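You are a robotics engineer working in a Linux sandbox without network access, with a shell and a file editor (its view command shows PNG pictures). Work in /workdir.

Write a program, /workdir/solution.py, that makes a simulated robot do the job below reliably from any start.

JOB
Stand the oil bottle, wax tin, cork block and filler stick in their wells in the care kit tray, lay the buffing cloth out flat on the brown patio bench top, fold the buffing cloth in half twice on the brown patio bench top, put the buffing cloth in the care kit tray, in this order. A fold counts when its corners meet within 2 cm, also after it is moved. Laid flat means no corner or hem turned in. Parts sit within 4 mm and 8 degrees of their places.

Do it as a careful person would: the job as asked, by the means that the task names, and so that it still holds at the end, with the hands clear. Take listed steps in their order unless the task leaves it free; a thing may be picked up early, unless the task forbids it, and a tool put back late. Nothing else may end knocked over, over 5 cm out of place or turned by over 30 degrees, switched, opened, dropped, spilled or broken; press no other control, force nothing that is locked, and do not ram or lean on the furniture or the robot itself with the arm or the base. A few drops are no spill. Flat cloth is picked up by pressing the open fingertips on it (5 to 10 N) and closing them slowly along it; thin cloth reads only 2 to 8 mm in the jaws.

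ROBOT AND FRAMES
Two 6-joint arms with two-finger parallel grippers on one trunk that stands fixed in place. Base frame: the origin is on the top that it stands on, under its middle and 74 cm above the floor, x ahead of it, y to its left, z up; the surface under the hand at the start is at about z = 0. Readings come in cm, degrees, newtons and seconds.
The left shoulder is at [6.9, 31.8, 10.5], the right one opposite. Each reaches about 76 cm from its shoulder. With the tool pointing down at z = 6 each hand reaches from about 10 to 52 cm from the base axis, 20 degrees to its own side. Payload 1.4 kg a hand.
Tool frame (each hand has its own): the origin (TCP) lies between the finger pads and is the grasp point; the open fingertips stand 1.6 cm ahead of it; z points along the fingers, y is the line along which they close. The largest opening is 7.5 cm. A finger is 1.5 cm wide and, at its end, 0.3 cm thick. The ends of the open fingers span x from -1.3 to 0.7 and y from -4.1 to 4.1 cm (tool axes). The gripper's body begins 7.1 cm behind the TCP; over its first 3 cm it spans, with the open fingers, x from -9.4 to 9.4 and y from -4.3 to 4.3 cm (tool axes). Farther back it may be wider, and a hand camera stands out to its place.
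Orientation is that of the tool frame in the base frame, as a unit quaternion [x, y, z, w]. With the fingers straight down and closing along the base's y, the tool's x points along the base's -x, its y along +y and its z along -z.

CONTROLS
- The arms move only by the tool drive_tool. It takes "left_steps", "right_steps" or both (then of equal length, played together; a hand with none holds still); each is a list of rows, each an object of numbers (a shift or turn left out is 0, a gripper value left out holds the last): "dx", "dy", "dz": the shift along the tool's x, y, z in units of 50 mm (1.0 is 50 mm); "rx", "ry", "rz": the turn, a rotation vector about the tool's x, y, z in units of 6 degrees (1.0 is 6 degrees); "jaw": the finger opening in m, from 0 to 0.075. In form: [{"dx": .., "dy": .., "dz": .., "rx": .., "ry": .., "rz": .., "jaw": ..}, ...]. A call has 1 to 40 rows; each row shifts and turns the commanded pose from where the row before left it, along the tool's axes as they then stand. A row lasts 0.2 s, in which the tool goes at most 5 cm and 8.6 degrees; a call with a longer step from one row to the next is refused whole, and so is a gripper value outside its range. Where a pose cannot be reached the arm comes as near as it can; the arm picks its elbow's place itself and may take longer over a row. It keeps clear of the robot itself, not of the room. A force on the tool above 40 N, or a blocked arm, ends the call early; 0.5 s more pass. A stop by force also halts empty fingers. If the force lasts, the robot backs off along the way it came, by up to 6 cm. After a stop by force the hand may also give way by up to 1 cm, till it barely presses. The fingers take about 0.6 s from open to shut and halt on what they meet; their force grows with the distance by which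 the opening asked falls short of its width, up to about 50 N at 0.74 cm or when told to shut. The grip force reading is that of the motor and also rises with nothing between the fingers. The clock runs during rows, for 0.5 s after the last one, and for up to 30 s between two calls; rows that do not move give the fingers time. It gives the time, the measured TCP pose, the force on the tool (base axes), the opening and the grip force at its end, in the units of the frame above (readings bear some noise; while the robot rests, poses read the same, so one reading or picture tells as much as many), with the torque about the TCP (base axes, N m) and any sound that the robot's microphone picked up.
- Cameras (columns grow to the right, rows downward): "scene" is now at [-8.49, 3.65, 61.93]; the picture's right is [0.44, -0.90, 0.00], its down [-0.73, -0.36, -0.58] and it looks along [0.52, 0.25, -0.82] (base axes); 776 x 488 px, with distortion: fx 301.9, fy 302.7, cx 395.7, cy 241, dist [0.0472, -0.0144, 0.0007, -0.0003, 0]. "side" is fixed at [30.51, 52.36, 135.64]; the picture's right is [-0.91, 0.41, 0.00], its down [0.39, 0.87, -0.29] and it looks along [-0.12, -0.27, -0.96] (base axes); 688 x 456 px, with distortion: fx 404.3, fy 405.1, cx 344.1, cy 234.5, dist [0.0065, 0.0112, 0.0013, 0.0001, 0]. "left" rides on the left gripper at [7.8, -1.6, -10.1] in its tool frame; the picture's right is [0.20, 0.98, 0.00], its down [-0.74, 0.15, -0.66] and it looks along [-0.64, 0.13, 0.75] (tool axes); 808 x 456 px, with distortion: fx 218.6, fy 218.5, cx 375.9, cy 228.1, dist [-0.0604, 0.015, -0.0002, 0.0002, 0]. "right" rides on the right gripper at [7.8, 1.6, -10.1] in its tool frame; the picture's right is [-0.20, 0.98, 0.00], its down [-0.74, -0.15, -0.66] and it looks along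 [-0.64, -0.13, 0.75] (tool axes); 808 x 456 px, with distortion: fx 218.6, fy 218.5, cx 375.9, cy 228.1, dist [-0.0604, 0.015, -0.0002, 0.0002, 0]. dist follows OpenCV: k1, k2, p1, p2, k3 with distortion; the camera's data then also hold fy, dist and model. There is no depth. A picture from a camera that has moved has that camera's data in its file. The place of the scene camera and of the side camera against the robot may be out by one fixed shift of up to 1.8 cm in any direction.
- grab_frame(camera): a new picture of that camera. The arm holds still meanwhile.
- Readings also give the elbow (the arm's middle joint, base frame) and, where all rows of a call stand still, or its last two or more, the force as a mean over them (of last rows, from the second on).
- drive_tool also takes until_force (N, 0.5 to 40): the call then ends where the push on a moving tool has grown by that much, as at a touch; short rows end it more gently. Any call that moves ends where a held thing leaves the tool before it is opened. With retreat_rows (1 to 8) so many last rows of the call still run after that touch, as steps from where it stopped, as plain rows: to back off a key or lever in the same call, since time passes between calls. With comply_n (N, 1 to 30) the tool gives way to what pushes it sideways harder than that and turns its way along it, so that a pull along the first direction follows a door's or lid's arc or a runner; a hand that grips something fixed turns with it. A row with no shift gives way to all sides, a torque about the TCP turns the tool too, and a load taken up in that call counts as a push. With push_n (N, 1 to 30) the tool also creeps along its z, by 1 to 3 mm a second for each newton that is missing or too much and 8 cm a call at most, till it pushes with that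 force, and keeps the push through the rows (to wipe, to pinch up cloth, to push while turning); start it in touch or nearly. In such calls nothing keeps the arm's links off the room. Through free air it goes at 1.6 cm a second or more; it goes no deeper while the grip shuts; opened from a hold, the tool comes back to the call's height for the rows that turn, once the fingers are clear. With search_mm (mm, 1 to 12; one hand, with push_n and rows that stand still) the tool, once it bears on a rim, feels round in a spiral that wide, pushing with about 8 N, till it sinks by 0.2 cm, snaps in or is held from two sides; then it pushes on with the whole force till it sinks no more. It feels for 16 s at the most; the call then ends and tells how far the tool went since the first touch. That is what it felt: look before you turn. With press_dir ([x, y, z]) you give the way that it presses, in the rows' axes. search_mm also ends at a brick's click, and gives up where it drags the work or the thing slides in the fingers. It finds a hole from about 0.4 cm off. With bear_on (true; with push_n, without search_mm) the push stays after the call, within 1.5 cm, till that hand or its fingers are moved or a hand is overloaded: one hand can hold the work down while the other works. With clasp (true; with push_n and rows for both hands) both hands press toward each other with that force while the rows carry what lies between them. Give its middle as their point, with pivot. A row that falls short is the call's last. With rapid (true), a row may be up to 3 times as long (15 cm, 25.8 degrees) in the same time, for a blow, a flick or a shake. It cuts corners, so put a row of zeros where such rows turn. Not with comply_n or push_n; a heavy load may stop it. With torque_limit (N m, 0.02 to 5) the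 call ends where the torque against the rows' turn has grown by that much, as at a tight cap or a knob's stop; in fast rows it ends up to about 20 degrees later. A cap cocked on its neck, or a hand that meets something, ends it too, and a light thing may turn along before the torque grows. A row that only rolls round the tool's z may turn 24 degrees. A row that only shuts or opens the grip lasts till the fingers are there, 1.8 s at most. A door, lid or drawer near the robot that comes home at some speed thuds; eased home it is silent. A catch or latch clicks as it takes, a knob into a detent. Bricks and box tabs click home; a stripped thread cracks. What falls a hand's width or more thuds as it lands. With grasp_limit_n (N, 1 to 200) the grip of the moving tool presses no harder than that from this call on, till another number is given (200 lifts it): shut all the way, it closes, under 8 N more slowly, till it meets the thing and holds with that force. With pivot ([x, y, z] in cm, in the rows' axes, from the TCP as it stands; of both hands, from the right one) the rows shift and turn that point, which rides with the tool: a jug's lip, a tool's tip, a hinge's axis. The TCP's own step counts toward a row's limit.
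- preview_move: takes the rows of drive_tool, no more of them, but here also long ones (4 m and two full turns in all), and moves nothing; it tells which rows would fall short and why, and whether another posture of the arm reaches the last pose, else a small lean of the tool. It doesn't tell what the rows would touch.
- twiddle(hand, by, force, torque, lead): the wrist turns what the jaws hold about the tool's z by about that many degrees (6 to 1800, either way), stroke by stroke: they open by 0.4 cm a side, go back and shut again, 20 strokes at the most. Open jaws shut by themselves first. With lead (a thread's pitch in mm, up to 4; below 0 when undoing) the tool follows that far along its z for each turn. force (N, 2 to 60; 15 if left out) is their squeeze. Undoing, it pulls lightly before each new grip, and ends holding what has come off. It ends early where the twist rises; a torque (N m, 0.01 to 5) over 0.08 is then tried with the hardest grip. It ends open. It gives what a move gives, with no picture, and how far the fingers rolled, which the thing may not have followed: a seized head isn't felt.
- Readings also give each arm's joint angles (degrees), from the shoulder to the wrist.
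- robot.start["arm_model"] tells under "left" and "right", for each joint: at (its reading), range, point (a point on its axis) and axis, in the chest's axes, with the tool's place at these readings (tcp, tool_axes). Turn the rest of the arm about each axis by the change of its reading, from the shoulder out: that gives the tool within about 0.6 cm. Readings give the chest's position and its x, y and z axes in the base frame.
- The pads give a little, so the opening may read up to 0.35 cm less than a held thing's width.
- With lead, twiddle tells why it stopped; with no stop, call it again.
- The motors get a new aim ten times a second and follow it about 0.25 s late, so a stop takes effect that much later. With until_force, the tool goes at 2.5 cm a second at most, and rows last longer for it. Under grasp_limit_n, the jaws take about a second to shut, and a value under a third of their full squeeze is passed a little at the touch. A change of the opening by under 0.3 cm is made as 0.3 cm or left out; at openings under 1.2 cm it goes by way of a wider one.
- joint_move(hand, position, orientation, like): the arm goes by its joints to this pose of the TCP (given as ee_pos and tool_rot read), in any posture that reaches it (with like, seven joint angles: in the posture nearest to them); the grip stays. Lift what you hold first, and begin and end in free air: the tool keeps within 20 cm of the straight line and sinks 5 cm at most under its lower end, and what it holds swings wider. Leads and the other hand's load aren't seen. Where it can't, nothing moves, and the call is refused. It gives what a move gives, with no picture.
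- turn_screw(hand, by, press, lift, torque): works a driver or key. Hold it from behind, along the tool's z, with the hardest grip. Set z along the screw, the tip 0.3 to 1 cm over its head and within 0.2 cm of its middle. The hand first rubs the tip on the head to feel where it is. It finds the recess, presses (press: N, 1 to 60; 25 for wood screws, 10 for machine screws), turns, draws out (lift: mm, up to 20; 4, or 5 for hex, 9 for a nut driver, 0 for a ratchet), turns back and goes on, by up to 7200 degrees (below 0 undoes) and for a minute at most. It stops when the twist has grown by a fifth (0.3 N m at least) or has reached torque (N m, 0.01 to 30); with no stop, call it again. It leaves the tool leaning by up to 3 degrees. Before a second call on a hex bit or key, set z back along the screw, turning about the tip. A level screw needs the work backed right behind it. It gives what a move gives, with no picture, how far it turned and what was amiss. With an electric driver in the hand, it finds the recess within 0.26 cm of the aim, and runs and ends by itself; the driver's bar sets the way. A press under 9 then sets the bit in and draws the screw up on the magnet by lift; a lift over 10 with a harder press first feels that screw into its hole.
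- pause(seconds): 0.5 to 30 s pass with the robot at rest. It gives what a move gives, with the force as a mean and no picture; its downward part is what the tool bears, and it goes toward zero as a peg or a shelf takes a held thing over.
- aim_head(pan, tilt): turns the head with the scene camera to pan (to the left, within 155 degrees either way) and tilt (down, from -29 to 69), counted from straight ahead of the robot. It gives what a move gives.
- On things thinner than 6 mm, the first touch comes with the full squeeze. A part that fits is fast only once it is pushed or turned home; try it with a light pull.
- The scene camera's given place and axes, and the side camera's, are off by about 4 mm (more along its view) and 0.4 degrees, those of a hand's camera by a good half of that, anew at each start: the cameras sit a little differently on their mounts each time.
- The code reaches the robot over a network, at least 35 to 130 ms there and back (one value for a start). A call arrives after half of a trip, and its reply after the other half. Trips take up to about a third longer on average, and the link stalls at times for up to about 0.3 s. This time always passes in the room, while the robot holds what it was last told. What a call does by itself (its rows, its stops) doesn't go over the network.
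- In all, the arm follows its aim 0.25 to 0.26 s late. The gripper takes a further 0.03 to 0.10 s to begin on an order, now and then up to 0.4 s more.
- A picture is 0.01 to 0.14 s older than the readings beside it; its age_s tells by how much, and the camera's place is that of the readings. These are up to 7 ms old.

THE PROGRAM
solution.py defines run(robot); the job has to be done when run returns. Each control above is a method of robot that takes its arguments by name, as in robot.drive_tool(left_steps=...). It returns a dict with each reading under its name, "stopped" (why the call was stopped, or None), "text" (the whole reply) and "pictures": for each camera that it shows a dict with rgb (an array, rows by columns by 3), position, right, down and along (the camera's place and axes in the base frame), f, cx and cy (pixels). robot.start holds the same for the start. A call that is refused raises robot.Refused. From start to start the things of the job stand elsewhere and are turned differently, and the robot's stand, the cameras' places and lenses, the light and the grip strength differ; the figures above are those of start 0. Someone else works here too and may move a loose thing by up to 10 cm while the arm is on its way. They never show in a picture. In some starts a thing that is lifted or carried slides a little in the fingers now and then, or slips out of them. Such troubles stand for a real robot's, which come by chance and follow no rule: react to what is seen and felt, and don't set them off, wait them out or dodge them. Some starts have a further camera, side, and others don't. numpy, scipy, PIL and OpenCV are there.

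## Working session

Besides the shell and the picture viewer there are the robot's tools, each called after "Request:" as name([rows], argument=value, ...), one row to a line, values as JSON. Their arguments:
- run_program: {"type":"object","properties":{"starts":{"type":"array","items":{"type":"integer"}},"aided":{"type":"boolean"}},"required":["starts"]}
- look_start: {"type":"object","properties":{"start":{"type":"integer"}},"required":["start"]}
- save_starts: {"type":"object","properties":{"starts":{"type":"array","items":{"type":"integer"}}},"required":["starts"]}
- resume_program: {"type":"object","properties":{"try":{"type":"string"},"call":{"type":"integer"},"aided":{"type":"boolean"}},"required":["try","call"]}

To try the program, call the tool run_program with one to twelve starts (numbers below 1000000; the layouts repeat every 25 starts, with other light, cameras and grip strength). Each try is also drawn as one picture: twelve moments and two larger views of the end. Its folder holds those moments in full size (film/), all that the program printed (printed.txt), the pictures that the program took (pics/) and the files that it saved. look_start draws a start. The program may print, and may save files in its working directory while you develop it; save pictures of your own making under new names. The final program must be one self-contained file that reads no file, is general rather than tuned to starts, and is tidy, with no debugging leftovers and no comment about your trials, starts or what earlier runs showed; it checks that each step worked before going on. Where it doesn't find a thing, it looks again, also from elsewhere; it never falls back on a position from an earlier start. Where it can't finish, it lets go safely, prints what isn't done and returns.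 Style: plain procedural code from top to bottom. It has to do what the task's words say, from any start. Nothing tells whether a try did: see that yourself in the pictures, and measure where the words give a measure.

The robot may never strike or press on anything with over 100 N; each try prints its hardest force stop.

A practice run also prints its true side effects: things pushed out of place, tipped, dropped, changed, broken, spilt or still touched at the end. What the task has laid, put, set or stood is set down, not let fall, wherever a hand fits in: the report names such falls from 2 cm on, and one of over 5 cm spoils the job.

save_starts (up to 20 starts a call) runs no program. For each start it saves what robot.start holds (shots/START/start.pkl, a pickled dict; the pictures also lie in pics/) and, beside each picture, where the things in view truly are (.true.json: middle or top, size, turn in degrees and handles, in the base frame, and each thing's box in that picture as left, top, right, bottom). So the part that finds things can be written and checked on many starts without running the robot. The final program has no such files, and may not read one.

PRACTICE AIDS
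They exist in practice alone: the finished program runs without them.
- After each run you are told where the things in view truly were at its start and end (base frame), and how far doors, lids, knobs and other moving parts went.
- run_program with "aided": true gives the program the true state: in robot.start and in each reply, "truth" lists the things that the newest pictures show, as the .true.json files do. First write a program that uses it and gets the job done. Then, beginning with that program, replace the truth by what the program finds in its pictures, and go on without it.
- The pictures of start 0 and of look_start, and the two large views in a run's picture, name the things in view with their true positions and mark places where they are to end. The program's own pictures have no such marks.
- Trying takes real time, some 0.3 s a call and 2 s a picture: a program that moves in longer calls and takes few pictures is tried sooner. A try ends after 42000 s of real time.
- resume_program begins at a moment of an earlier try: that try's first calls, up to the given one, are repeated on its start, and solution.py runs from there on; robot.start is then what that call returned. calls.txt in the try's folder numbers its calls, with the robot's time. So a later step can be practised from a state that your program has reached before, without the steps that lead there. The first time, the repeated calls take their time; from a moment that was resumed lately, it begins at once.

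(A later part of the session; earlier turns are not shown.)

```bash
cd /workdir/dev; cat src/30_tray.py src/40_motion.py src/50_looking.py
```

```text
# --------------------------------------------------------------------------- the tray


def outline(size, centre=(0.0, 0.0), spacing=0.45):
    """Points and outward normals round a circle (size is a radius) or a rectangle (two half sides)."""
    if len(size) == 1:
        angles = np.linspace(0, 2 * np.pi, max(16, int(2 * np.pi * size[0] / spacing)), endpoint=False)
        normals = np.c_[np.cos(angles), np.sin(angles)]
        return centre + normals * size[0], normals
    points, normals = [], []
    for normal in np.array([(1, 0), (0, 1), (-1, 0), (0, -1)], float):
        half = abs(normal[::-1] @ size) - 0.25
        for t in np.linspace(-half, half, int(2 * half / spacing) + 2):
            points.append(centre + normal * size + t * normal[::-1])
            normals.append(normal)
    return np.array(points), np.array(normals)


def inside(size, centre, points, margin=0.0):
    offset = points[..., :2] - centre
    if len(size) == 1:
        return np.linalg.norm(offset, axis=-1) < size[0] - margin
    return np.all(np.abs(offset) < np.array(size) - margin, axis=-1)


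def in_wells(points, margin):
    return np.any([inside(part.well, part.seat, points, margin) for part in PARTS], axis=0)


def tray_edges(eye):
    """The tray's edges as seen from a point in its own frame: points, normals and brightness steps."""
    groups = [("outer", TRAY_HEIGHT, 1, *outline(TRAY_HALF, spacing=0.7)),
              ("bay", TRAY_HEIGHT, -1, *outline(BAY_HALF, BAY_CENTRE, 0.7)),
              ("rack", TRAY_HEIGHT, -1, *outline(RACK_HALF, RACK_CENTRE, 0.6))]
    for part in PARTS:
        groups += [(kind, z, -1, *outline(part.well, part.seat)) for kind, z in (("lip", RACK_TOP), ("foot", TRAY_FLOOR))]
    kinds = np.concatenate([[kind] * len(xy) for kind, _, _, xy, _ in groups])
    points = np.concatenate([np.c_[xy, np.full(len(xy), z)] for _, z, _, xy, _ in groups])
    normals = np.concatenate([np.c_[n * way, np.zeros(len(n))] for _, _, way, _, n in groups])

    def sight_at(z):
        return eye + (points - eye) * ((z - eye[2]) / (points[:, 2] - eye[2]))[:, None]

    slant = ((eye - points) * normals).sum(1) / (eye[2] - points[:, 2])
    three_pixels = np.linalg.norm(points - eye, axis=1) / 75
    wall_shows = slant * (RACK_TOP - TRAY_FLOOR) > three_pixels
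    over_rim = inside(RACK_HALF, RACK_CENTRE, sight_at(TRAY_HEIGHT), 0.2)
    signs = np.zeros(len(points))
    signs[(kinds == "outer") | (kinds == "rack")] = -1
    signs[(kinds == "bay") & (slant * (TRAY_HEIGHT - TRAY_FLOOR) > three_pixels)] = -1
    signs[(kinds == "lip") & over_rim & wall_shows] = -1
    signs[(kinds == "lip") & over_rim & (slant < 0) & in_wells(sight_at(TRAY_FLOOR), 0.15)] = 1
    signs[(kinds == "foot") & over_rim & wall_shows & in_wells(sight_at(RACK_TOP), 0.15)] = 1
    return points, normals, signs


def greenness(view):
    """How much greener than red each pixel is: high on the rack, low on wood, whatever the light."""
    r, g, _ = cv2.split(smooth(view, 1.2))
    return np.log((g + 12) / (r + 12))


def looks_green(points, eye):
    """Which points at the height of the rack's top show its green to an eye, all in the tray's frame."""
    at_rim = eye + (points - eye) * (TRAY_HEIGHT - eye[2]) / (RACK_TOP - eye[2])
    return inside(RACK_HALF, RACK_CENTRE, points) & inside(RACK_HALF, RACK_CENTRE, at_rim) & ~in_wells(points, 0)


def aim_at_rack(view, tray, reach, twists=(0,)):
    """Turn the view's pose so that the rack's pattern falls on the green in the picture.

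    The pattern is tried up to reach pixels off, and with each twist about the line of sight.
    """
    points = grid_points((5, 19.5), (-15.5, 15.5), 0.6, RACK_TOP).reshape(-1, 3)
    green = looks_green(points, place_points(invert(tray), view.pose[0]))
    points = place_points(tray, points)
    image = greenness(view)
    image = cv2.GaussianBlur(np.clip(image - np.median(image), -0.1, 0.4) * ~view.hidden, (0, 0), 2)
    shifts = np.mgrid[-reach:reach + 1:3, -reach:reach + 1:3].reshape(2, -1).T
    middle = np.clip(np.median(project(view, points[green]), axis=0), 0, view.rgb.shape[1::-1])
    expected, guesses = unit(rays(view, middle)), []
    for twist in twists:
        pose = nudge(view.pose, np.r_[0, 0, 0, expected * twist])
        scores = sample(image, project(view, points, pose) + shifts[:, None]) @ (green - green.mean())
        guesses.append((scores.max(), twist, shifts[scores.argmax()]))
    _, twist, shift = max(guesses, key=lambda guess: guess[0])
    for turn in (np.degrees(np.cross(unit(rays(view, middle + shift)), expected)), expected * twist):
        view.pose = nudge(view.pose, np.r_[0, 0, 0, turn])


def fit_view(view, image, edges, spread, reaches):
    """Move the view's pose till level edges match the image; gives the matches and their share, or None.

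    edges gives their points, normals and signs for the camera's place; spread is how far (cm, degrees) it may be out.
    """
    first, change, weights = view.pose, np.zeros(6), 1 / np.repeat(spread, 3)
    for reach in reaches:
        points, normals, signs = edges(view.pose[0])
        found, pixels, across = find_edges(view, image, points, np.cross(normals, UP), normals, signs, reach)
        if len(found) < 30:
            return None

        def misfit(x):
            return np.r_[((project(view, points[found], nudge(first, x)) - pixels) * across).sum(1), x * weights]

        fit = least_squares(misfit, change, loss="cauchy", f_scale=reach / 5, max_nfev=15)
        change, view.pose = fit.x, nudge(first, fit.x)
    agree = np.abs(fit.fun[:-6]) < 0.4 * reaches[-1]
    return SimpleNamespace(view=view, points=points[found][agree], pixels=pixels[agree], across=across[agree],
                           share=agree.sum() / np.count_nonzero((signs != 0) & visible(view, project(view, points))))


def fit_to_tray(view, tray, spread=(1.0, 2.0), reaches=(10, 7, 5, 3, 2)):
    """Move the view's pose till the tray matches the picture; gives the matches, or None if too few agree."""
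    def edges(eye):
        points, normals, signs = tray_edges(place_points(invert(tray), eye))
        return place_points(tray, points), normals @ tray[1].T, signs

    match = fit_view(view, smooth(view, 0.7).mean(2), edges, spread, reaches)
    if not match or len(match.points) < 60 or match.share < 0.5:
        return None
    match.points = place_points(invert(tray), match.points)
    return match


def spot_tray(view):
    """The tray's pose, from its green rack and its edges, or None."""
    ground = grid_points((-10, 80), (-80, 80), 0.5, RACK_TOP)
    image = greenness(view)
    plan = sample(image, project(view, ground), float(np.median(image)))
    patch = grid_points((-14, 14), (-14, 14), 0.5, RACK_TOP)
    guesses = []
    for yaw in range(-180, 180, 4):
        points = patch @ rot_z(yaw) + at_height(RACK_CENTRE, 0)
        pattern = looks_green(points, at_height(RACK_CENTRE, 100)).astype(np.float32)
        near = inside(np.add(RACK_HALF, 1.8), RACK_CENTRE, points)
        scores = cv2.filter2D(plan, -1, (pattern - pattern[near].mean()) * near)
        guesses.append((scores.max(), yaw, ground.reshape(-1, 3)[scores.argmax()]))
    seen_from = view.pose
    for _, yaw, centre in sorted(guesses, key=lambda guess: -guess[0])[:10]:
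        tray = (at_height(centre, 0) - rot_z(yaw) @ at_height(RACK_CENTRE, 0), rot_z(yaw))
        match = fit_to_tray(view, tray, (1.0, 1.0), (6, 4, 3, 2))
        view.pose = seen_from
        if match:
            return tray_in_view(match, tray)
    return None


def tray_in_view(match, tray):
    """The pose on the bench at which the tray explains the matched edges, the camera staying put."""
    def moved(x):
        return nudge(tray, np.array([x[0], x[1], 0, 0, 0, x[2]]))

    def misfit(x):
        return ((project(match.view, place_points(moved(x), match.points)) - match.pixels) * match.across).sum(1)

    return moved(least_squares(misfit, np.zeros(3), loss="soft_l1").x)
# --------------------------------------------------------------------------- moving


class Trouble(Exception):
    """A step didn't go as planned; its text says how."""


def read_pose(reading, hand):
    return np.array(reading[hand + "_ee_pos"], float), Rotation.from_quat(reading[hand + "_tool_rot"]).as_matrix()


def note(job, reading):
    """Keep the readings of a reply."""
    job.reading = reading
    for hand, side in zip(HANDS, (-1, 1)):
        j = reading[hand + "_joint angles"]
        job.q[hand] = np.array([side * j[0], j[1], j[3] - 90, j[4] - 90, -side * (j[5] - 90), -side * j[6]])


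def tool(job, hand):
    return true_pose(job, hand, job.q[hand])


def width(job, hand):
    return job.reading[hand + "_width"]


def reachable(job, hand, pose):
    return joints_for(job, hand, pose) is not None


def row_between(a, b):
    shift, turn = a[1].T @ (b[0] - a[0]) / 5, rotvec(a[1].T @ b[1]) / 6
    return dict(zip(("dx", "dy", "dz", "rx", "ry", "rz"), np.r_[shift, turn].round(6).tolist()))


def steps_between(a, b, step, turn):
    return max(norm(b[0] - a[0]) / step, norm(rotvec(a[1].T @ b[1])) / turn)


def drive(job, rows, **options):
    """Play rows; gives why the call was stopped or fell short, and then the arms are commanded to where they are."""
    try:
        note(job, job.robot.drive_tool(**{hand + "_steps": steps for hand, steps in rows.items()}, **options))
    except job.robot.Refused as refusal:
        raise Trouble(refusal)
    problem = job.reading["stopped"] or next((line for line in job.reading["text"].splitlines() if "out of reach" in line), None)
    if problem:
        job.command.update({hand: read_pose(job.reading, hand) for hand in (HANDS if job.reading["stopped"] else rows)})
    return problem


def send(job, commands, jaws=None, **options):
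    """Play equally long lists of commanded poses, splitting the steps that are too long for a row.

    jaws gives a hand's opening, or a list of openings for its steps. Cloth that shifts between the fingers
    stops a call as a lost thing does; then the rest is played on.
    """
    count, openings = len(next(iter(commands.values()))), {hand: np.atleast_1d(opening) for hand, opening in (jaws or {}).items()}
    poses, hands, done, stops = {hand: commands.get(hand, [job.command[hand]] * count) for hand in HANDS}, list(commands), 0, 0
    while done < count:
        rows, steps, last = {hand: [] for hand in hands}, [], dict(job.command)
        for k in range(done, count):
            pieces = 1 + int(max(steps_between(last[hand], poses[hand][k], 4.8, 8.3) for hand in hands))
            if len(steps) + pieces > 40 and steps:
                break
            steps += [k] * pieces
            for hand in hands:
                between = [blend(last[hand], poses[hand][k], piece / pieces) for piece in range(pieces + 1)]
                rows[hand] += [row_between(a, b) for a, b in zip(between, between[1:])]
                last[hand] = poses[hand][k]
                if hand in openings and (k < len(openings[hand]) or stops and k == done):
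                    rows[hand][-pieces]["jaw"] = min(float(openings[hand][min(k, len(openings[hand]) - 1)]), 7.5) / 100
        previous, job.command, done = job.command, last, steps[-1] + 1
        try:
            problem = drive(job, rows, **options)
        except Trouble:
            job.command = previous
            raise
        if problem:
            row = re.search(r"row (\d+).*held thing left", problem)
            if not row or not job.on_cloth or stops > 8:
                raise Trouble(problem)
            hands, done, stops = HANDS, steps[min(int(row[1]), len(steps)) - 1], stops + 1


def give(hand, q, force):
    """How far the soft joints give way when the fingertips bear down with a force."""
    tips = [tip_of(forward(hand, q + 0.1 * step))[2] for step in np.r_[np.zeros((1, 6)), np.eye(6)]]
    return np.degrees(force * np.degrees((np.array(tips[1:]) - tips[0]) / 0.1) / 100 / STIFFNESS)


def keeps_apart(job, paths):
    """Whether the arms keep their berth along these paths, or at least come no nearer than they are."""
    least = min(job.berth, arm_gap(job, job.q) - 0.3)
    return all(arm_gap(job, {**job.q, **dict(zip(paths, step))}) > least for step in zip(*paths.values()))


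def follow(job, paths, jaws=None, forces=None, **options):
    """Take the joints through equally long paths, each command leading by the joint's friction.

    forces tells for each hand and step how hard the fingertips are to bear down.
    """
    if not keeps_apart(job, paths):
        raise Trouble("the arms would meet")
    commands = {}
    for hand, path in paths.items():
        previous, commanded = job.q[hand], inverse(hand, job.command[hand])
        lead = 0 if commanded is None else np.clip(commanded - previous, -FRICTION_LAG, FRICTION_LAG)
        commands[hand] = []
        for k, q in enumerate(path):
            aim = q - give(hand, q, forces[hand][k]) if forces else q
            moves = np.abs(aim - previous) > 0.04
            lead, previous = np.where(moves, np.sign(aim - previous) * FRICTION_LAG, lead), np.where(moves, aim, previous)
            commands[hand].append(forward(hand, aim + lead))
    send(job, commands, jaws, **options)


def learn_drift(job, hand, q, share=0.25):
    """After a free move to these joint angles, correct what the arm is believed to be commanded to."""
    wanted, reached = forward(hand, q), forward(hand, job.q[hand])
    miss = np.r_[reached[0] - wanted[0], rotvec(reached[1] @ wanted[1].T)]
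    job.command[hand] = nudge(job.command[hand], miss * max(share, 0.8 * (norm(miss[:3]) > 0.6)))
    return norm(miss[:3])


def eased(length):
    """Shares of a way of so many full steps, with shorter steps at both ends."""
    speeds = np.r_[0.35, 0.7, np.ones(max(0, math.ceil(length - 1.8))), 0.6, 0.3] if length > 1 else np.ones(2)
    return np.cumsum(speeds) / speeds.sum()


def must_reach(job, hand, pose):
    q = joints_for(job, hand, pose, -8)
    if q is None:
        raise Trouble(f"the {hand} hand can't reach {pose[0].round(1)}")
    return np.clip(q, JOINT_LOW, JOINT_HIGH)


def glide(job, routes, step=2.5, jaws=None):
    """Move the hands in straight lines through their routes' poses, in step with each other."""
    routes = {hand: [tool(job, hand), *route] for hand, route in routes.items()}
    legs = np.max([[steps_between(a, b, step, 6) + 1e-6 for a, b in zip(route, route[1:])] for route in routes.values()], axis=0)
    marks = np.interp(eased(legs.sum()) * legs.sum(), np.r_[0, np.cumsum(legs)], np.arange(len(legs) + 1))
    places = [(min(int(mark), len(legs) - 1), mark) for mark in marks]
    follow(job, {hand: [must_reach(job, hand, blend(route[leg], route[leg + 1], mark - leg)) for leg, mark in places]
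                 for hand, route in routes.items()}, jaws)


def joint_paths(job, routes, step=3.5):
    """Paths that turn each joint evenly from one pose of a route to the next, in step with each other."""
    stops = {hand: np.array([job.q[hand], *(must_reach(job, hand, pose) for pose in route)]) for hand, route in routes.items()}
    legs = 1e-6
    for hand, qs in stops.items():
        poses = [[forward(hand, q) for q in np.linspace(a, b, 5)] for a, b in zip(qs, qs[1:])]
        legs = np.maximum(legs, [4 * max(steps_between(a, b, step, 7) for a, b in zip(leg, leg[1:])) for leg in poses])
    marks = eased(legs.sum()) * legs.sum()
    return {hand: np.array([np.interp(marks, np.r_[0, np.cumsum(legs)], joint) for joint in qs.T]).T
            for hand, qs in stops.items()}


def raised(job, hand, pose, height):
    """The pose lifted till the fingertips are at least at that height; close to its foot, the arm has to go outward for that."""
    tip = tip_of(pose)
    point = round_base(hand, max(norm((tip - ARM_BASE[hand])[:2]), 0.8 * height), bearing(hand, tip), height)
    return pose if tip[2] >= height else nearest_pose(job, hand, point, pose[1], joints_for(job, hand, pose))


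def spare_room(job, hand, path, opening):
    """By how much a path clears everything beyond the berth that is wanted; that is less near its two ends."""
    poses = [true_pose(job, hand, q) for q in (job.q[hand], *path)]
    tips, room = np.array([tip_of(pose) for pose in poses]), clearance(job, hand, poses, opening)
    spare = []
    for values, wanted in ((room, 2.5), (tips[:, 2], 6.0)):
        allowed = [values[end] - 0.3 + 0.4 * np.linalg.norm(tips[:, :2] - tips[end, :2], axis=1) for end in (0, -1)]
        spare.append((values - np.minimum(wanted, np.min(allowed, axis=0))).min())
    return min(spare)


def travel(job, goals, jaws=None):
    """Take the hands to their goals through free air, going as high as it takes to clear everything."""
    options = []
    for height in (0, 8, 10.5, 13, 16, 20, 25, 30):
        paths = joint_paths(job, {hand: [raised(job, hand, pose, height * share) for pose, share in (
            (tool(job, hand), 0.5), (tool(job, hand), 1), (goal, 1), (goal, 0.5), (goal, 0))] for hand, goal in goals.items()})
        options.append((min(spare_room(job, hand, path, max(width(job, hand), (jaws or {}).get(hand, 0)))
                            for hand, path in paths.items()), paths))
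        if options[-1][0] >= 0:
            break
    spare, paths = max(options, key=lambda option: option[0])
    if spare < -1.2:
        raise Trouble("there is no free way for the hand")
    if len(goals) == 2 and not keeps_apart(job, paths):
        for hand in HANDS if keeps_apart(job, {"left": paths["left"]}) else HANDS[::-1]:
            travel(job, {hand: goals[hand]}, jaws and {hand: jaws[hand]})
        return
    follow(job, paths, jaws)
    if max(learn_drift(job, hand, path[-1]) for hand, path in paths.items()) > 3.5:
        raise Trouble("a hand didn't get to its place")


def carry(job, routes, axes=None, step=2.5):
    """Move the fingertips in straight lines through points, the tools keeping as near as they can to these axes."""
    poses = {hand: [] for hand in routes}
    for hand, route in routes.items():
        start, q = tool(job, hand), job.q[hand]
        points = np.array([tip_of(start), *route], float)
        for along in np.arange(1, 3 * len(route) + 1) / 3:
            tip = np.array([np.interp(along, np.arange(len(points)), values) for values in points.T])
            wanted = blend(start, (start[0], axes[hand]), min(1.0, along / min(2, len(route))))[1] if axes else start[1]
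            poses[hand].append(nearest_pose(job, hand, tip, wanted, q))
            q = must_reach(job, hand, poses[hand][-1])
    follow(job, joint_paths(job, poses, step))


def come_to(job, goals, step=1.5):
    """Go straight to poses nearby, let the arms settle and learn how far they fall short."""
    glide(job, {hand: [pose] for hand, pose in goals.items()}, step)
    note(job, job.robot.pause(seconds=0.5))
    for hand, pose in goals.items():
        learn_drift(job, hand, must_reach(job, hand, pose), 0.5)


def set_jaws(job, openings, **options):
    """Open or shut the fingers of still hands through these lists of openings."""
    send(job, {hand: [job.command[hand]] * len(steps) for hand, steps in openings.items()}, openings, **options)


def bearing(hand, point):
    return heading(point[:2] - ARM_BASE[hand][:2])


def round_base(hand, radius, angle, z):
    return at_height(ARM_BASE[hand][:2] + radius * direction(angle), z)


def within_reach(job, hand, pose, margin=4.0):
    """The pose, with the tool tipped outward by as little as it takes for the arm to get there."""
    axis = -rot_z(bearing(hand, pose[0]))[:, 1]
    for tip in np.arange(0, 100, 1.5):
        tipped = pose[0], rot(axis * tip) @ pose[1]
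        if joints_for(job, hand, tipped, margin) is not None:
            return tipped
    raise Trouble(f"the {hand} hand can't reach {pose[0].round(1)}")


def nearest_pose(job, hand, tip, axes, q=None):
    """The pose with the fingertips at a point whose axes come as near to these as the arm allows without going straight."""
    exact = joints_for(job, hand, tip_pose(tip, axes), 7)
    if exact is not None and exact[2] > STRETCHED:
        return tip_pose(tip, axes)
    low, high = joint_low(tip[2] + 1.6) + 7, JOINT_HIGH - 7
    q = np.array([bearing(hand, tip), 20, -10, -60, 0, 0]) if q is None else np.clip(q, low + 0.1, high - 0.1)

    def misfit(q):
        pose = true_pose(job, hand, q)
        out = (pose[0] - pose[1] @ TOOL_OFFSET - ARM_BASE[hand])[:2] @ direction(q[0])
        return np.r_[(tip_of(pose) - tip) * 60, rotvec(pose[1] @ axes.T), 30 * max(0, 5 - out), 2 * max(0, STRETCHED - q[2])]

    pose = true_pose(job, hand, least_squares(misfit, q, bounds=(low, high), max_nfev=40, ftol=1e-4).x)
    if norm(tip_of(pose) - tip) > 0.5:
        raise Trouble(f"the {hand} hand can't reach {np.round(tip, 1)}")
    return pose


def easy_pose(job, hand, point, roll=0.0, pitch=0.0):
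    """The tool at a point, tipped outward by that pitch or as much more as it takes to get there."""
    point = np.asarray(point, float)
    return within_reach(job, hand, (point, rot_z(bearing(hand, point)) @ rot_y(-pitch) @ rot_z(roll) @ DOWN))


def rest_pose(job, hand, angle=None):
    """Raised and turned outward, clear of the work and of the scene camera's view of it."""
    angle = (55 if hand == "left" else -70) if angle is None else angle
    return easy_pose(job, hand, at_height(ARM_BASE[hand][:2] + 30 * direction(angle), 24), pitch=30)


def park(job, hands=HANDS):
    away = {hand: rest_pose(job, hand) for hand in hands if norm(rest_pose(job, hand)[0] - tool(job, hand)[0]) > 3}
    if away:
        travel(job, away)
# --------------------------------------------------------------------------- looking and calibrating


def look(job, camera):
    """A new picture, with its camera's pose corrected by the calibration."""
    view = make_view(job.robot.grab_frame(camera=camera)["pictures"][camera])
    if camera in HANDS:
        q = inverse(camera, compose(view.given, invert(job.mount[camera])))
        view.q = job.q[camera] = job.q[camera] if q is None else q
        view.pose = camera_pose(job, camera, view.q)
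        hide_hand(view, job.mount[camera], width(job, camera))
    else:
        view.pose = view.given[0] + job.scene_error[:3], view.given[1] @ rot(job.scene_error[3:])
    return view


def look_towards(job, point):
    """A picture of the scene camera with the head turned to a point."""
    offset = at_height(point, 0) - job.head
    aim = np.array([heading(offset), min(65.0, math.degrees(math.atan2(-offset[2], norm(offset[:2]))))])
    if norm(aim - job.reading["head pan, tilt"]) > 4:
        note(job, job.robot.aim_head(pan=float(aim[0]), tilt=float(aim[1])))
    return look(job, "scene")


def calibrate_scene(job, view):
    """Correct the scene camera's pose by a view of it that has been fitted to the tray."""
    job.scene_error = np.r_[view.pose[0] - view.given[0], rotvec(view.given[1].T @ view.pose[1])]


def calibrate_arm(job, hand, match=None):
    """Fit the arm's errors to all its camera's sightings of the tray, this match being the newest."""
    if match:
        keep = slice(None, None, 1 + len(match.points) // 70)
        lens = SimpleNamespace(focal=match.view.focal, centre=match.view.centre, dist=match.view.dist)
        job.sightings[hand].append((lens, match.view.q, place_points(job.tray, match.points[keep]),
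                                    match.pixels[keep], match.across[keep]))
    home = np.array([0.0, 26.0, -16.0, -10.0, 0.0, 0.0])

    def misfit(errors):
        drift = true_pose(job, hand, home, errors)[0] - forward(hand, home)[0]
        return np.concatenate([errors / ERROR_SPREAD, drift / job.drift_spread] + [
            ((project(lens, points, camera_pose(job, hand, q, errors)) - pixels) * across).sum(1) / 1.2
            for lens, q, points, pixels, across in job.sightings[hand]])

    job.errors[hand] = least_squares(misfit, job.errors[hand], loss="soft_l1", f_scale=2, max_nfev=12).x
    return true_pose(job, hand, home)[0] - forward(hand, home)[0]


def sight_tray(job, hand):
    """Take a picture with a hand's camera and, if it shows the tray well, learn from it."""
    view = look(job, hand)
    expected = view.pose
    if not job.sightings[hand]:
        aim_at_rack(view, job.tray, 45, range(-9, 10, 3))
    match = fit_to_tray(view, job.tray)
    if match and len(match.points) > 150:
        calibrate_arm(job, hand, match)
    else:
        view.pose, match = expected, None
    return view, match


def calibrate(job):
    """Find the tray, and learn from views of it how far the arms' and cameras' readings are out."""
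    for point in ((38, 8), (35, -25), (30, 40), (38, 8)):
        view = look_towards(job, point)
        job.tray = spot_tray(view)
        if job.tray:
            break
    else:
        raise Trouble("the tray isn't in sight")
    for hand in HANDS:
        for offset, pitch, side, roll in CALIBRATION_VIEWS[hand]:
            point = job.tray[0] + offset
            pose = point, rot_z(bearing(hand, point)) @ rot_y(-pitch) @ rot_x(side) @ rot_z(roll) @ DOWN
            if reachable(job, hand, pose):
                travel(job, {hand: pose})
                note(job, job.robot.pause(seconds=0.5))
                sight_tray(job, hand)
        park(job, [hand])
        if len(job.sightings[hand]) < 3:
            raise Trouble(f"the {hand} hand's camera doesn't find the tray")
        if hand == "left":
            shift = at_height(calibrate_arm(job, hand), 0)
            job.tray, job.drift_spread = (job.tray[0] - shift, job.tray[1]), 0.25
            job.sightings[hand] = [(lens, q, points - shift, *rest) for lens, q, points, *rest in job.sightings[hand]]
            job.errors[hand][6:9] -= shift
            view.pose = view.pose[0] - shift, view.pose[1]
            fit_to_tray(view, job.tray, (0.4, 0.5), (4, 3, 2))
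            calibrate_scene(job, view)


def begin(robot):
    """The job's state, as the start gives it."""
    start = robot.start
    job = SimpleNamespace(
        robot=robot, q={}, command={hand: read_pose(start, hand) for hand in HANDS}, tray=None, places={}, failed_spots=[],
        head=np.array(start["pictures"]["scene"]["position"], float), scene_error=np.zeros(6), drift_spread=3.0,
        errors={hand: np.zeros(15) for hand in HANDS}, sightings={hand: [] for hand in HANDS},
        aim=dict.fromkeys(HANDS, np.zeros(3)), on_cloth=False, berth=BERTH, next_hem=-90, blunt_tip=BLUNT_TIP,
        undone=["the whole job"], load=dict.fromkeys(HANDS, np.zeros((0, 3))),
        mount={hand: compose(invert(read_pose(start, hand)), given_pose(start["pictures"][hand])) for hand in HANDS})
    note(job, start)
    return job


def rise_clear(job):
    """Take both hands straight up, then to their rests."""
    routes = {}
    for hand in HANDS:
        position, axes = tool(job, hand)
        routes[hand] = [within_reach(job, hand, (position + rise * UP, axes)) for rise in (2, 5, 8, 12)]
    glide(job, routes)
    follow(job, joint_paths(job, {hand: [rest_pose(job, hand)] for hand in HANDS}))
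```

```bash
cd /workdir/dev; cat src/70_cloth.py src/72_pinch.py
```

```text
# --------------------------------------------------------------------------- seeing the cloth


def yellowness(view):
    """Near 1 on the cloth, near 0 on wood and on white."""
    r, g, b = cv2.split(smooth(view, 0.7))
    return np.clip((g - b - 0.39 * (r - b)) / (g + b + 12) / 0.16, 0, 1) * (r > 0.9 * g)


def cloth_hue(view):
    """Like yellowness, but for close views, in which the cloth turns pale where it is seen at a slant."""
    r, g, b = cv2.split(smooth(view, 0.7))
    hue, sure = (g - b) / (np.abs(r - b) + 6), yellowness(view) > 0.9
    return np.clip(1 + (hue - (np.median(hue[sure]) if sure.any() else 0.7)) / 0.24, 0, 1) * (g - b > 0.14 * (g + b))


def cloth_shape(job, view, z=0.2, cell=0.2):
    """The largest yellow patch, the tin aside, mapped on the level z, or None. Its outline runs anticlockwise."""
    tin = PARTS[1]
    hide_part(view, tin, seat_pose(job, tin))
    ground = grid_points((-25, 75), (-75, 100), cell, z)
    yellow = sample(yellowness(view) * ~view.hidden, project(view, ground))
    on_pale_wood = inside(TRAY_HALF, (2, 0), place_points(invert(job.tray), ground), np.array([-3, -1.5]))
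    mask = cv2.morphologyEx((yellow > np.where(on_pale_wood, 0.75, 0.5)).astype(np.uint8), cv2.MORPH_OPEN, np.ones((3, 3)))
    _, patches = cv2.connectedComponents(cv2.morphologyEx(mask, cv2.MORPH_CLOSE, np.ones((5, 5))))
    areas = np.bincount(patches.ravel(), ((yellow > 0.85) * (patches > 0)).ravel()) * cell ** 2
    if areas.max() < 30:
        return None
    contour = cv2.findContours((patches == areas.argmax()).astype(np.uint8), cv2.RETR_EXTERNAL, cv2.CHAIN_APPROX_NONE)[0][0]
    mask = cv2.drawContours(np.zeros_like(mask), [contour], 0, 1, -1)
    points = ground[mask > 0][:, :2]
    return SimpleNamespace(outline=ground[contour[:, 0, 1], contour[:, 0, 0], :2], points=points, middle=points.mean(0),
                           cover=len(points) * (cell / CLOTH_SIDE) ** 2, cell=cell, origin=ground[0, 0, :2], level=z,
                           depth=cv2.distanceTransform(mask, cv2.DIST_L2, 5) * cell)


def depth_in(shape, points):
    """How far points lie inside the shape's outline."""
    return sample(shape.depth, ((points - shape.origin) / shape.cell)[..., ::-1])


def see_cloth(job):
    """Get the arms out of the way and look for the cloth: on the bench first, then to the sides."""
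    park(job)
    shape = cloth_shape(job, look_towards(job, (36, -18)))
    if shape and shape.middle[1] < 25:
        return shape
    travel(job, {"left": rest_pose(job, "left", 0)})
    for place in ((10, 60), (30, 40), (30, -45)):
        shape = cloth_shape(job, look_towards(job, place))
        if shape:
            return shape
    raise Trouble("the cloth isn't in sight")


def bench_edge(job):
    """The x at which the reddish bench top ends ahead of the robot."""
    park(job)
    view, ground = look_towards(job, (36, -18)), grid_points((45, 75), (-36, -6), 0.25)
    r, g, _ = cv2.split(smooth(view, 1.0))
    redness = np.median(sample(np.log((r + 3) / (g + 3)), project(view, ground)), axis=1)
    return ground[4 + np.argmax(redness[:-8] - redness[8:]), 0, 0]


def hem_pixels(view, yellow, points, normals, reach):
    """Which of these points of an outline have the cloth's edge within reach along their normals, and the edge's pixels."""
    pixels = project(view, points[:, None] + np.linspace(-reach, reach, 41)[:, None] * normals[:, None])
    inside = sample(yellow, pixels) > 0.5
    found = visible(view, pixels).all(1) & inside[:, :2].all(1) & ~inside[:, -2:].any(1)
    return found, project(view, points + ((inside.mean(1) - 0.5) * 2 * reach)[:, None] * normals)[found]


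def aim_by_cloth(job, hand, shape):
    """Correct where the fingertips are reckoned to be, by the cloth's outline in the hand's picture."""
    job.errors[hand][6:9] -= job.aim[hand]
    job.aim[hand] = np.zeros(3)
    view, tip = look(job, hand), tip_of(tool(job, hand))
    reckoned, yellow, change = view.pose, cloth_hue(view), np.zeros(6)
    along = np.roll(shape.outline, -4, 0) - np.roll(shape.outline, 4, 0)
    normals = np.c_[along[:, 1], -along[:, 0], np.zeros(len(along))] / (np.linalg.norm(along, axis=1)[:, None] + 1e-9)
    points = np.c_[shape.outline, np.full(len(along), shape.level)]
    near = np.flatnonzero(np.linalg.norm(points - tip, axis=1) < 27)[::4]
    for reach in (4.0, 2.4, 1.4, 1.0):
        found, pixels = hem_pixels(view, yellow, points[near], normals[near], reach)
        if found.sum() < 8:
            return
        seen, facing = points[near[found]], normals[near[found]]

        def misfit(change):
            view.pose = nudge(reckoned, change)
            off = ((on_plane(view, pixels, shape.level) - seen) * facing).sum(1)
            return np.r_[off / (0.15 + np.linalg.norm(seen - tip, axis=1) / 70), change / (0.6, 0.6, 0.5, 0.3, 0.3, 0.5)]

        change = least_squares(misfit, change, loss="soft_l1", max_nfev=15).x
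        view.pose = nudge(reckoned, change)
    job.aim[hand] = at_height(compose(view.pose, compose(invert(reckoned), (tip, np.eye(3))))[0] - tip, 0)
    job.errors[hand][6:9] += job.aim[hand]
    job.trace("aim", hand, job.aim[hand], change[2:], found.sum(), round(np.median(np.abs(misfit(change))), 1))


def find_corner(job, hand, guess, outward):
    """Where a hand's camera sees a corner of the cloth whose two edges face these ways."""
    view, corner = look(job, hand), at_height(guess, 0.3)
    yellow = cloth_hue(view)
    for reach, (facing, sideways) in itertools.product((4.2, 1.2), (outward, outward[::-1])):
        points = corner - np.linspace(1, 6, 13)[:, None] * sideways
        found, pixels = hem_pixels(view, yellow, points, np.tile(facing, (len(points), 1)), reach)
        job.trace("    edge", found.sum(), end="")
        if found.sum() > 2:
            corner = corner + facing * np.median((on_plane(view, pixels, 0.3) - corner) @ facing)
    job.trace("  corner", hand, ((corner - guess) @ np.transpose(outward)).round(2))
    return at_height(corner, 0)


def lies_open(job, corner, out):
    """Whether the right hand's camera sees a sharp tip at a corner of the cloth, which points this way."""
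    view, patch = look(job, "right"), grid_points((-7, 4), (-6, 6), 0.1, 0.3)
    yellow = sample(cloth_hue(view), project(view, place_points((corner, rot_z(heading(out))), patch))) > 0.5
    patches = ndimage.label(yellow)[0]
    depths = patch[patches == np.bincount(patches.ravel(), yellow.ravel()).argmax(), 0]
    missing = (0.01 * np.sum(depths > depths[-10:].min() - 1.25) - 2.25) / 3
    job.trace("  tip", corner.round(), round(missing, 2))
    job.hook("tip")
    return missing < job.blunt_tip


def cloth_reach(job, hand, line):
    """How far the cloth reaches to the left and to the right of a line through the fingertips, by the hand's camera."""
    view, frame = look(job, hand), (at_height(tip_of(tool(job, hand)), 0.2), rot_z(line))
    band, yellow = grid_points((0, 4), (8, 23), 0.1) * (1 if hand == "left" else -1, 1, 1), cloth_hue(view)
    inside = [sample(yellow, project(view, place_points(frame, band * (1, side, 1)))) > 0.5 for side in (1, -1)]
    return [8 + 0.1 * np.median(np.cumprod(rows | np.roll(rows, -6, 1) & (np.arange(rows.shape[1]) < 140), 1).sum(1)) for rows in inside]


def sharp_corners(outline, most=125):
    """Indices of the points where an outline turns a corner of at most so many degrees."""
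    ahead, behind = np.roll(outline, -18, 0) - outline, np.roll(outline, 18, 0) - outline
    angles = np.degrees(np.arctan2(ahead[:, 0] * behind[:, 1] - ahead[:, 1] * behind[:, 0], (ahead * behind).sum(1))) % 360
    angles += np.arange(len(angles)) * 1e-6
    least = np.min([np.roll(angles, shift) for shift in range(-15, 16)], axis=0)
    return np.flatnonzero((angles == least) & (angles < most))


def stretches(outline, corners, first, way):
    """Stretches of an outline from one of its corners, one way round: where each ends, how far it bows, and if at a corner."""
    order = (first + way * np.arange(len(outline) // 2)) % len(outline)
    points = outline[order] - outline[first]
    lengths = np.linalg.norm(points, axis=1) + 1e-9
    inward = way * np.tril(points[:, None, 0] * points[:, 1] - points[:, None, 1] * points[:, 0]) / lengths[:, None]
    bows = np.maximum(-inward, inward / 2).max(1)
    ends = {*np.flatnonzero(np.isin(order, corners)), *(np.argmax(lengths > length) for length in (21, 24.5, 28, 31.5))}
    return [(outline[order[end]], bows[end], order[end] in corners) for end in ends if 19 < lengths[end] < CLOTH_SIDE + 3]


def four_sides(shape):
    """The quadrilateral that fits a shape: its corners, anticlockwise from the far left, the sides that follow them,
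    how much cloth is missing at each corner, and how far the far side is shifted to the left against the near one."""
    centre, size, angle = cv2.minAreaRect(shape.outline.astype(np.float32))
    corners = cv2.boxPoints((centre, size, angle)).astype(float)
    turn = wrap(angle, 90)
    corners = corners[np.argsort([(heading(corner - centre) - turn) % 360 for corner in corners])]
    for band in (4.0, 2.0, 1.2):
        lines = []
        for a, b in zip(corners, np.roll(corners, -1, 0)):
            along, out = (shape.outline - a) @ unit(b - a) / norm(b - a), (shape.outline - a) @ direction(heading(b - a) - 90)
            points = shape.outline[(np.abs(along - 0.5) < 0.42) & (np.abs(out) < band)]
            dx, dy, x, y = cv2.fitLine(np.r_[points, [a, b]].astype(np.float32), cv2.DIST_L1, 0, 0.01, 0.01).ravel()
            lines.append((-dy, dx, dy * x - dx * y))
        crossings = np.cross(np.roll(lines, 1, 0), lines)
        corners = crossings[:, :2] / crossings[:, 2:]
    tips = np.array([shape.outline[np.argsort(shape.outline @ unit(shape.middle - corner))[:3]].mean(0) for corner in corners])
    return SimpleNamespace(corners=corners, sides=np.linalg.norm(np.roll(corners, -1, 0) - corners, axis=1),
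                           gaps=np.linalg.norm(shape.points - corners[:, None], axis=-1).min(1),
                           shear=(norm(tips[0] - tips[2]) - norm(tips[1] - tips[3])) / math.sqrt(2))
# --------------------------------------------------------------------------- pinching the cloth


def pinch_pose(job, hand, point, yaw):
    """The most upright clear pose, short of a straight arm, with level fingertips on a point and the tool turned to a heading."""
    level, options = float(ground_level(job, at_height(point, 0))), []
    for pitch in range(-36, 41, 4):
        poses = [tip_pose(at_height(point, level + z), attitude(yaw, pitch)) for z in (0, 4)]
        joints = [joints_for(job, hand, pose, 6) for pose in poses]
        if all(q is not None for q in joints):
            options.append((abs(pitch - 1) + max(0, STRETCHED - joints[0][2]), poses))
    return next((poses[0] for _, poses in sorted(options, key=lambda option: option[0]) if clearance(job, hand, poses, 5).min() > 1.5), None)


def pinch_near(job, hand, shape, target, yaw, margin, skews):
    """The cost and pose of the best pinch near a point of the outline, with both fingertips well on the cloth.

    skews gives the cost of each turn of the tool away from the heading yaw.
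    """
    points = shape.points[np.linalg.norm(shape.points - target, axis=1) < 8]
    options = []
    for skew, cost in skews.items():
        across = direction(yaw + skew + 90) * PINCH_OPENING / 2
        fits = np.min([depth_in(shape, points + side * across) for side in (-1, 0, 1)], axis=0) > margin
        if fits.any():
            point = points[np.argmin(np.linalg.norm(points - target, axis=1) + 100 * ~fits)]
            pose = pinch_pose(job, hand, point, yaw + skew)
            if pose:
                failures = sum(norm(point - spot) < 2.5 for spot in job.failed_spots)
                options.append((cost + norm(point - target) + 5 * (1 + pose[1][2, 2]) + 4 * failures, pose))
    return min(options, key=lambda option: option[0], default=(math.inf, None))


def yaw_of(pose):
    return wrap(heading(pose[1][:, 1]) - 90)


def bear_down(job, spots, forces, heights=(), shares=(0.6, 1)):
    """Bring the fingertips down at these poses through these heights and press with growing shares of these forces."""
    follow(job, {hand: [must_reach(job, hand, above(pose, z)) for z in (*heights, *[0.1] * len(shares))] for hand, pose in spots.items()},
           forces={hand: np.r_[np.zeros(len(heights)), shares] * forces[hand] for hand in spots})


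def press(job, spots, forces):
    """Settle just over these poses, then put the fingertips down and press with these forces."""
    come_to(job, {hand: above(pose, 1.6) for hand, pose in spots.items()})
    bear_down(job, spots, forces, (1.2, 0.7, 0.3, 0.1), (0.2, 0.5, 0.8, 1))


def ease_off(job, spots, force):
    """Take the weight off pressed fingertips bit by bit before they rise, so that they don't drag the cloth along."""
    heights, shares = (0.1, 0.1, 0.1, 0.1, 0.5, 1.2, 2.2, 3.2, 4, 4), np.r_[0.7, 0.45, 0.2, np.zeros(7)]
    follow(job, {hand: [must_reach(job, hand, above(pose, z)) for z in heights] for hand, pose in spots.items()},
           forces=dict.fromkeys(spots, shares * force))


def shut_along(job, spots, force, opening, pressed=True):
    """Close the pressed fingertips slowly to an opening; should a call be stopped, press again and go on."""
    for _ in range(8):
        try:
            if not pressed:
                bear_down(job, spots, dict.fromkeys(spots, force))
            steps = 1 + int(max(width(job, hand) - opening for hand in spots) / 0.45)
            return set_jaws(job, {hand: np.linspace(width(job, hand), opening, steps + 1)[1:] if opening else [0] * 3
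                                  for hand in spots}, grasp_limit_n=200)
        except Trouble:
            pressed = False


def pinch(job, spots, force=7.0, gathered=1.3):
    """Press the open fingertips on the cloth at these poses and close them along it, easing off for the last squeeze."""
    press(job, spots, dict.fromkeys(spots, force))
    shut_along(job, spots, force, gathered)
    shut_along(job, spots, 4.0, 0, False)


def holds_cloth(job, hand):
    return 0.165 < width(job, hand) < 3


def let_go(job, hands, opening=PINCH_OPENING, rise=6.0):
    """Open the fingers and lift them off the cloth."""
    set_jaws(job, {hand: [opening] for hand in hands})
    carry(job, {hand: [tip_of(tool(job, hand)) + rise * UP] for hand in hands}, step=2)


def stroke(job, spots, shifts, jaws=None, force=3.0, rise=6.0):
    """Press the fingertips lightly on the cloth at these poses and slide them along the bench."""
    paths = {}
    for hand, pose in spots.items():
        poses = [pose] + [nearest_pose(job, hand, tip_of(pose) + at_height(share * shifts[hand], 0.1), pose[1], job.q[hand])
                          for share in np.linspace(0.2, 1, 5)]
        last = np.argmin(np.r_[clearance(job, hand, poses[1:], PINCH_OPENING + 0.5), 0] > 0.9)
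        paths[hand] = [must_reach(job, hand, poses[min(k, last)]) for k in range(1, 6)]
    follow(job, paths, jaws, dict.fromkeys(paths, [force] * 5))
    carry(job, {hand: [tip_of(tool(job, hand)) + rise * UP] for hand in spots}, step=2)


def hover(job, shape, spots, opening):
    """Take the hands over poses on the cloth, and let their cameras correct their aim by its shape, if that is given."""
    travel(job, {hand: above(pose, 4) for hand, pose in spots.items()}, dict.fromkeys(spots, opening))
    if shape:
        note(job, job.robot.pause(seconds=0.5))
        for hand in spots:
            aim_by_cloth(job, hand, shape)


def take(job, shape, spots, aim=True):
    """Pinch the cloth at these poses; a hand that comes up empty tries again a little further in."""
    job.failed_spots += [tip_of(pose)[:2] for pose in spots.values()]
    hover(job, shape if aim else None, spots, PINCH_OPENING)
    for attempt in range(1, 4):
        pinch(job, spots)
        spots = {hand: (pose[0] + at_height(0.6 * unit(shape.middle - tip_of(pose)[:2]), 0), pose[1])
                 for hand, pose in spots.items() if not holds_cloth(job, hand)}
        if not spots:
            return
        let_go(job, spots, PINCH_OPENING + 0.4 * attempt, 3.5)
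    raise Trouble("the fingers don't get hold of the cloth")


def landing_pose(job, hand, point, yaw):
    """A clear pose with level fingertips on a point, turned from this heading by as little as the arm needs."""
    for turn in sorted(range(-112, 113, 8), key=abs):
        pose = pinch_pose(job, hand, point, yaw + turn)
        if pose:
            return pose
    raise Trouble(f"the {hand} hand can't get down at {np.round(point, 1)}")


def lay_start(landing, way, height, swing=0.0):
    """Where the fingertips wait before they lay the cloth along a way that ends at the landing pose."""
    return tip_of(landing) + at_height(swing * unit(way) - way, height + swing / 4)


def draw_down(job, landings, way, height, swing=0.0, profile=SWOOP):
    """Draw the hanging cloth down along the bench; a swing back first makes its lower edge land further behind."""
    shares, levels = np.array(profile)
    curve = np.c_[np.outer(shares - 1, way), np.maximum(levels * height, 1.5)]
    lengths = np.r_[0, np.cumsum(np.linalg.norm(np.diff(curve, axis=0), axis=1))]
    marks = np.r_[np.arange(0 if swing else 2, lengths[-1] - 4, 3.9), lengths[-1] - np.array([3.5, 1.6, 0.5, 0])]
    offsets = [at_height(share * swing * unit(way) - way, height + swing / 4) for share in (0.62, 0.24) if swing]
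    offsets += list(np.array([np.interp(marks, lengths, values) for values in curve.T]).T)
    paths = {}
    for hand, landing in landings.items():
        start, paths[hand] = tool(job, hand), [job.q[hand]]
        for offset, share in zip(offsets, np.clip((np.arange(len(offsets)) - 1) / (len(offsets) - 4), 0, 1)):
            pose = nearest_pose(job, hand, tip_of(landing) + offset, blend(start, landing, share)[1], paths[hand][-1])
            paths[hand].append(must_reach(job, hand, pose))
    follow(job, {hand: path[1:] for hand, path in paths.items()})


def put_cloth_down(job):
    """After a mishap, lower what the hands may still hold, beside the tray or where they are, and get them clear."""
    for _ in range(4):
        tips = {hand: tip_of(tool(job, hand)) for hand in HANDS}
        high = {hand: tip for hand, tip in tips.items() if width(job, hand) < 3 and tip[2] > 6}
        try:
            if high:
                middle = np.mean(list(high.values()), axis=0)
                shift = at_height((36, -20) if len(high) == 2 or "right" in high else (30, left_lane(job) - 8), middle[2]) - middle
                shift *= middle[1] < 40
                carry(job, {hand: [tip + shift, at_height(tip + shift, 4)] for hand, tip in high.items()},
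                      {hand: attitude(bearing(hand, tip + shift), 20) for hand, tip in high.items()})
            low = [hand for hand in HANDS if width(job, hand) < 3 or tip_of(tool(job, hand))[2] < 3]
            return let_go(job, low) if low else None
        except Trouble:
            pass
    set_jaws(job, {hand: [PINCH_OPENING] for hand in HANDS})
```

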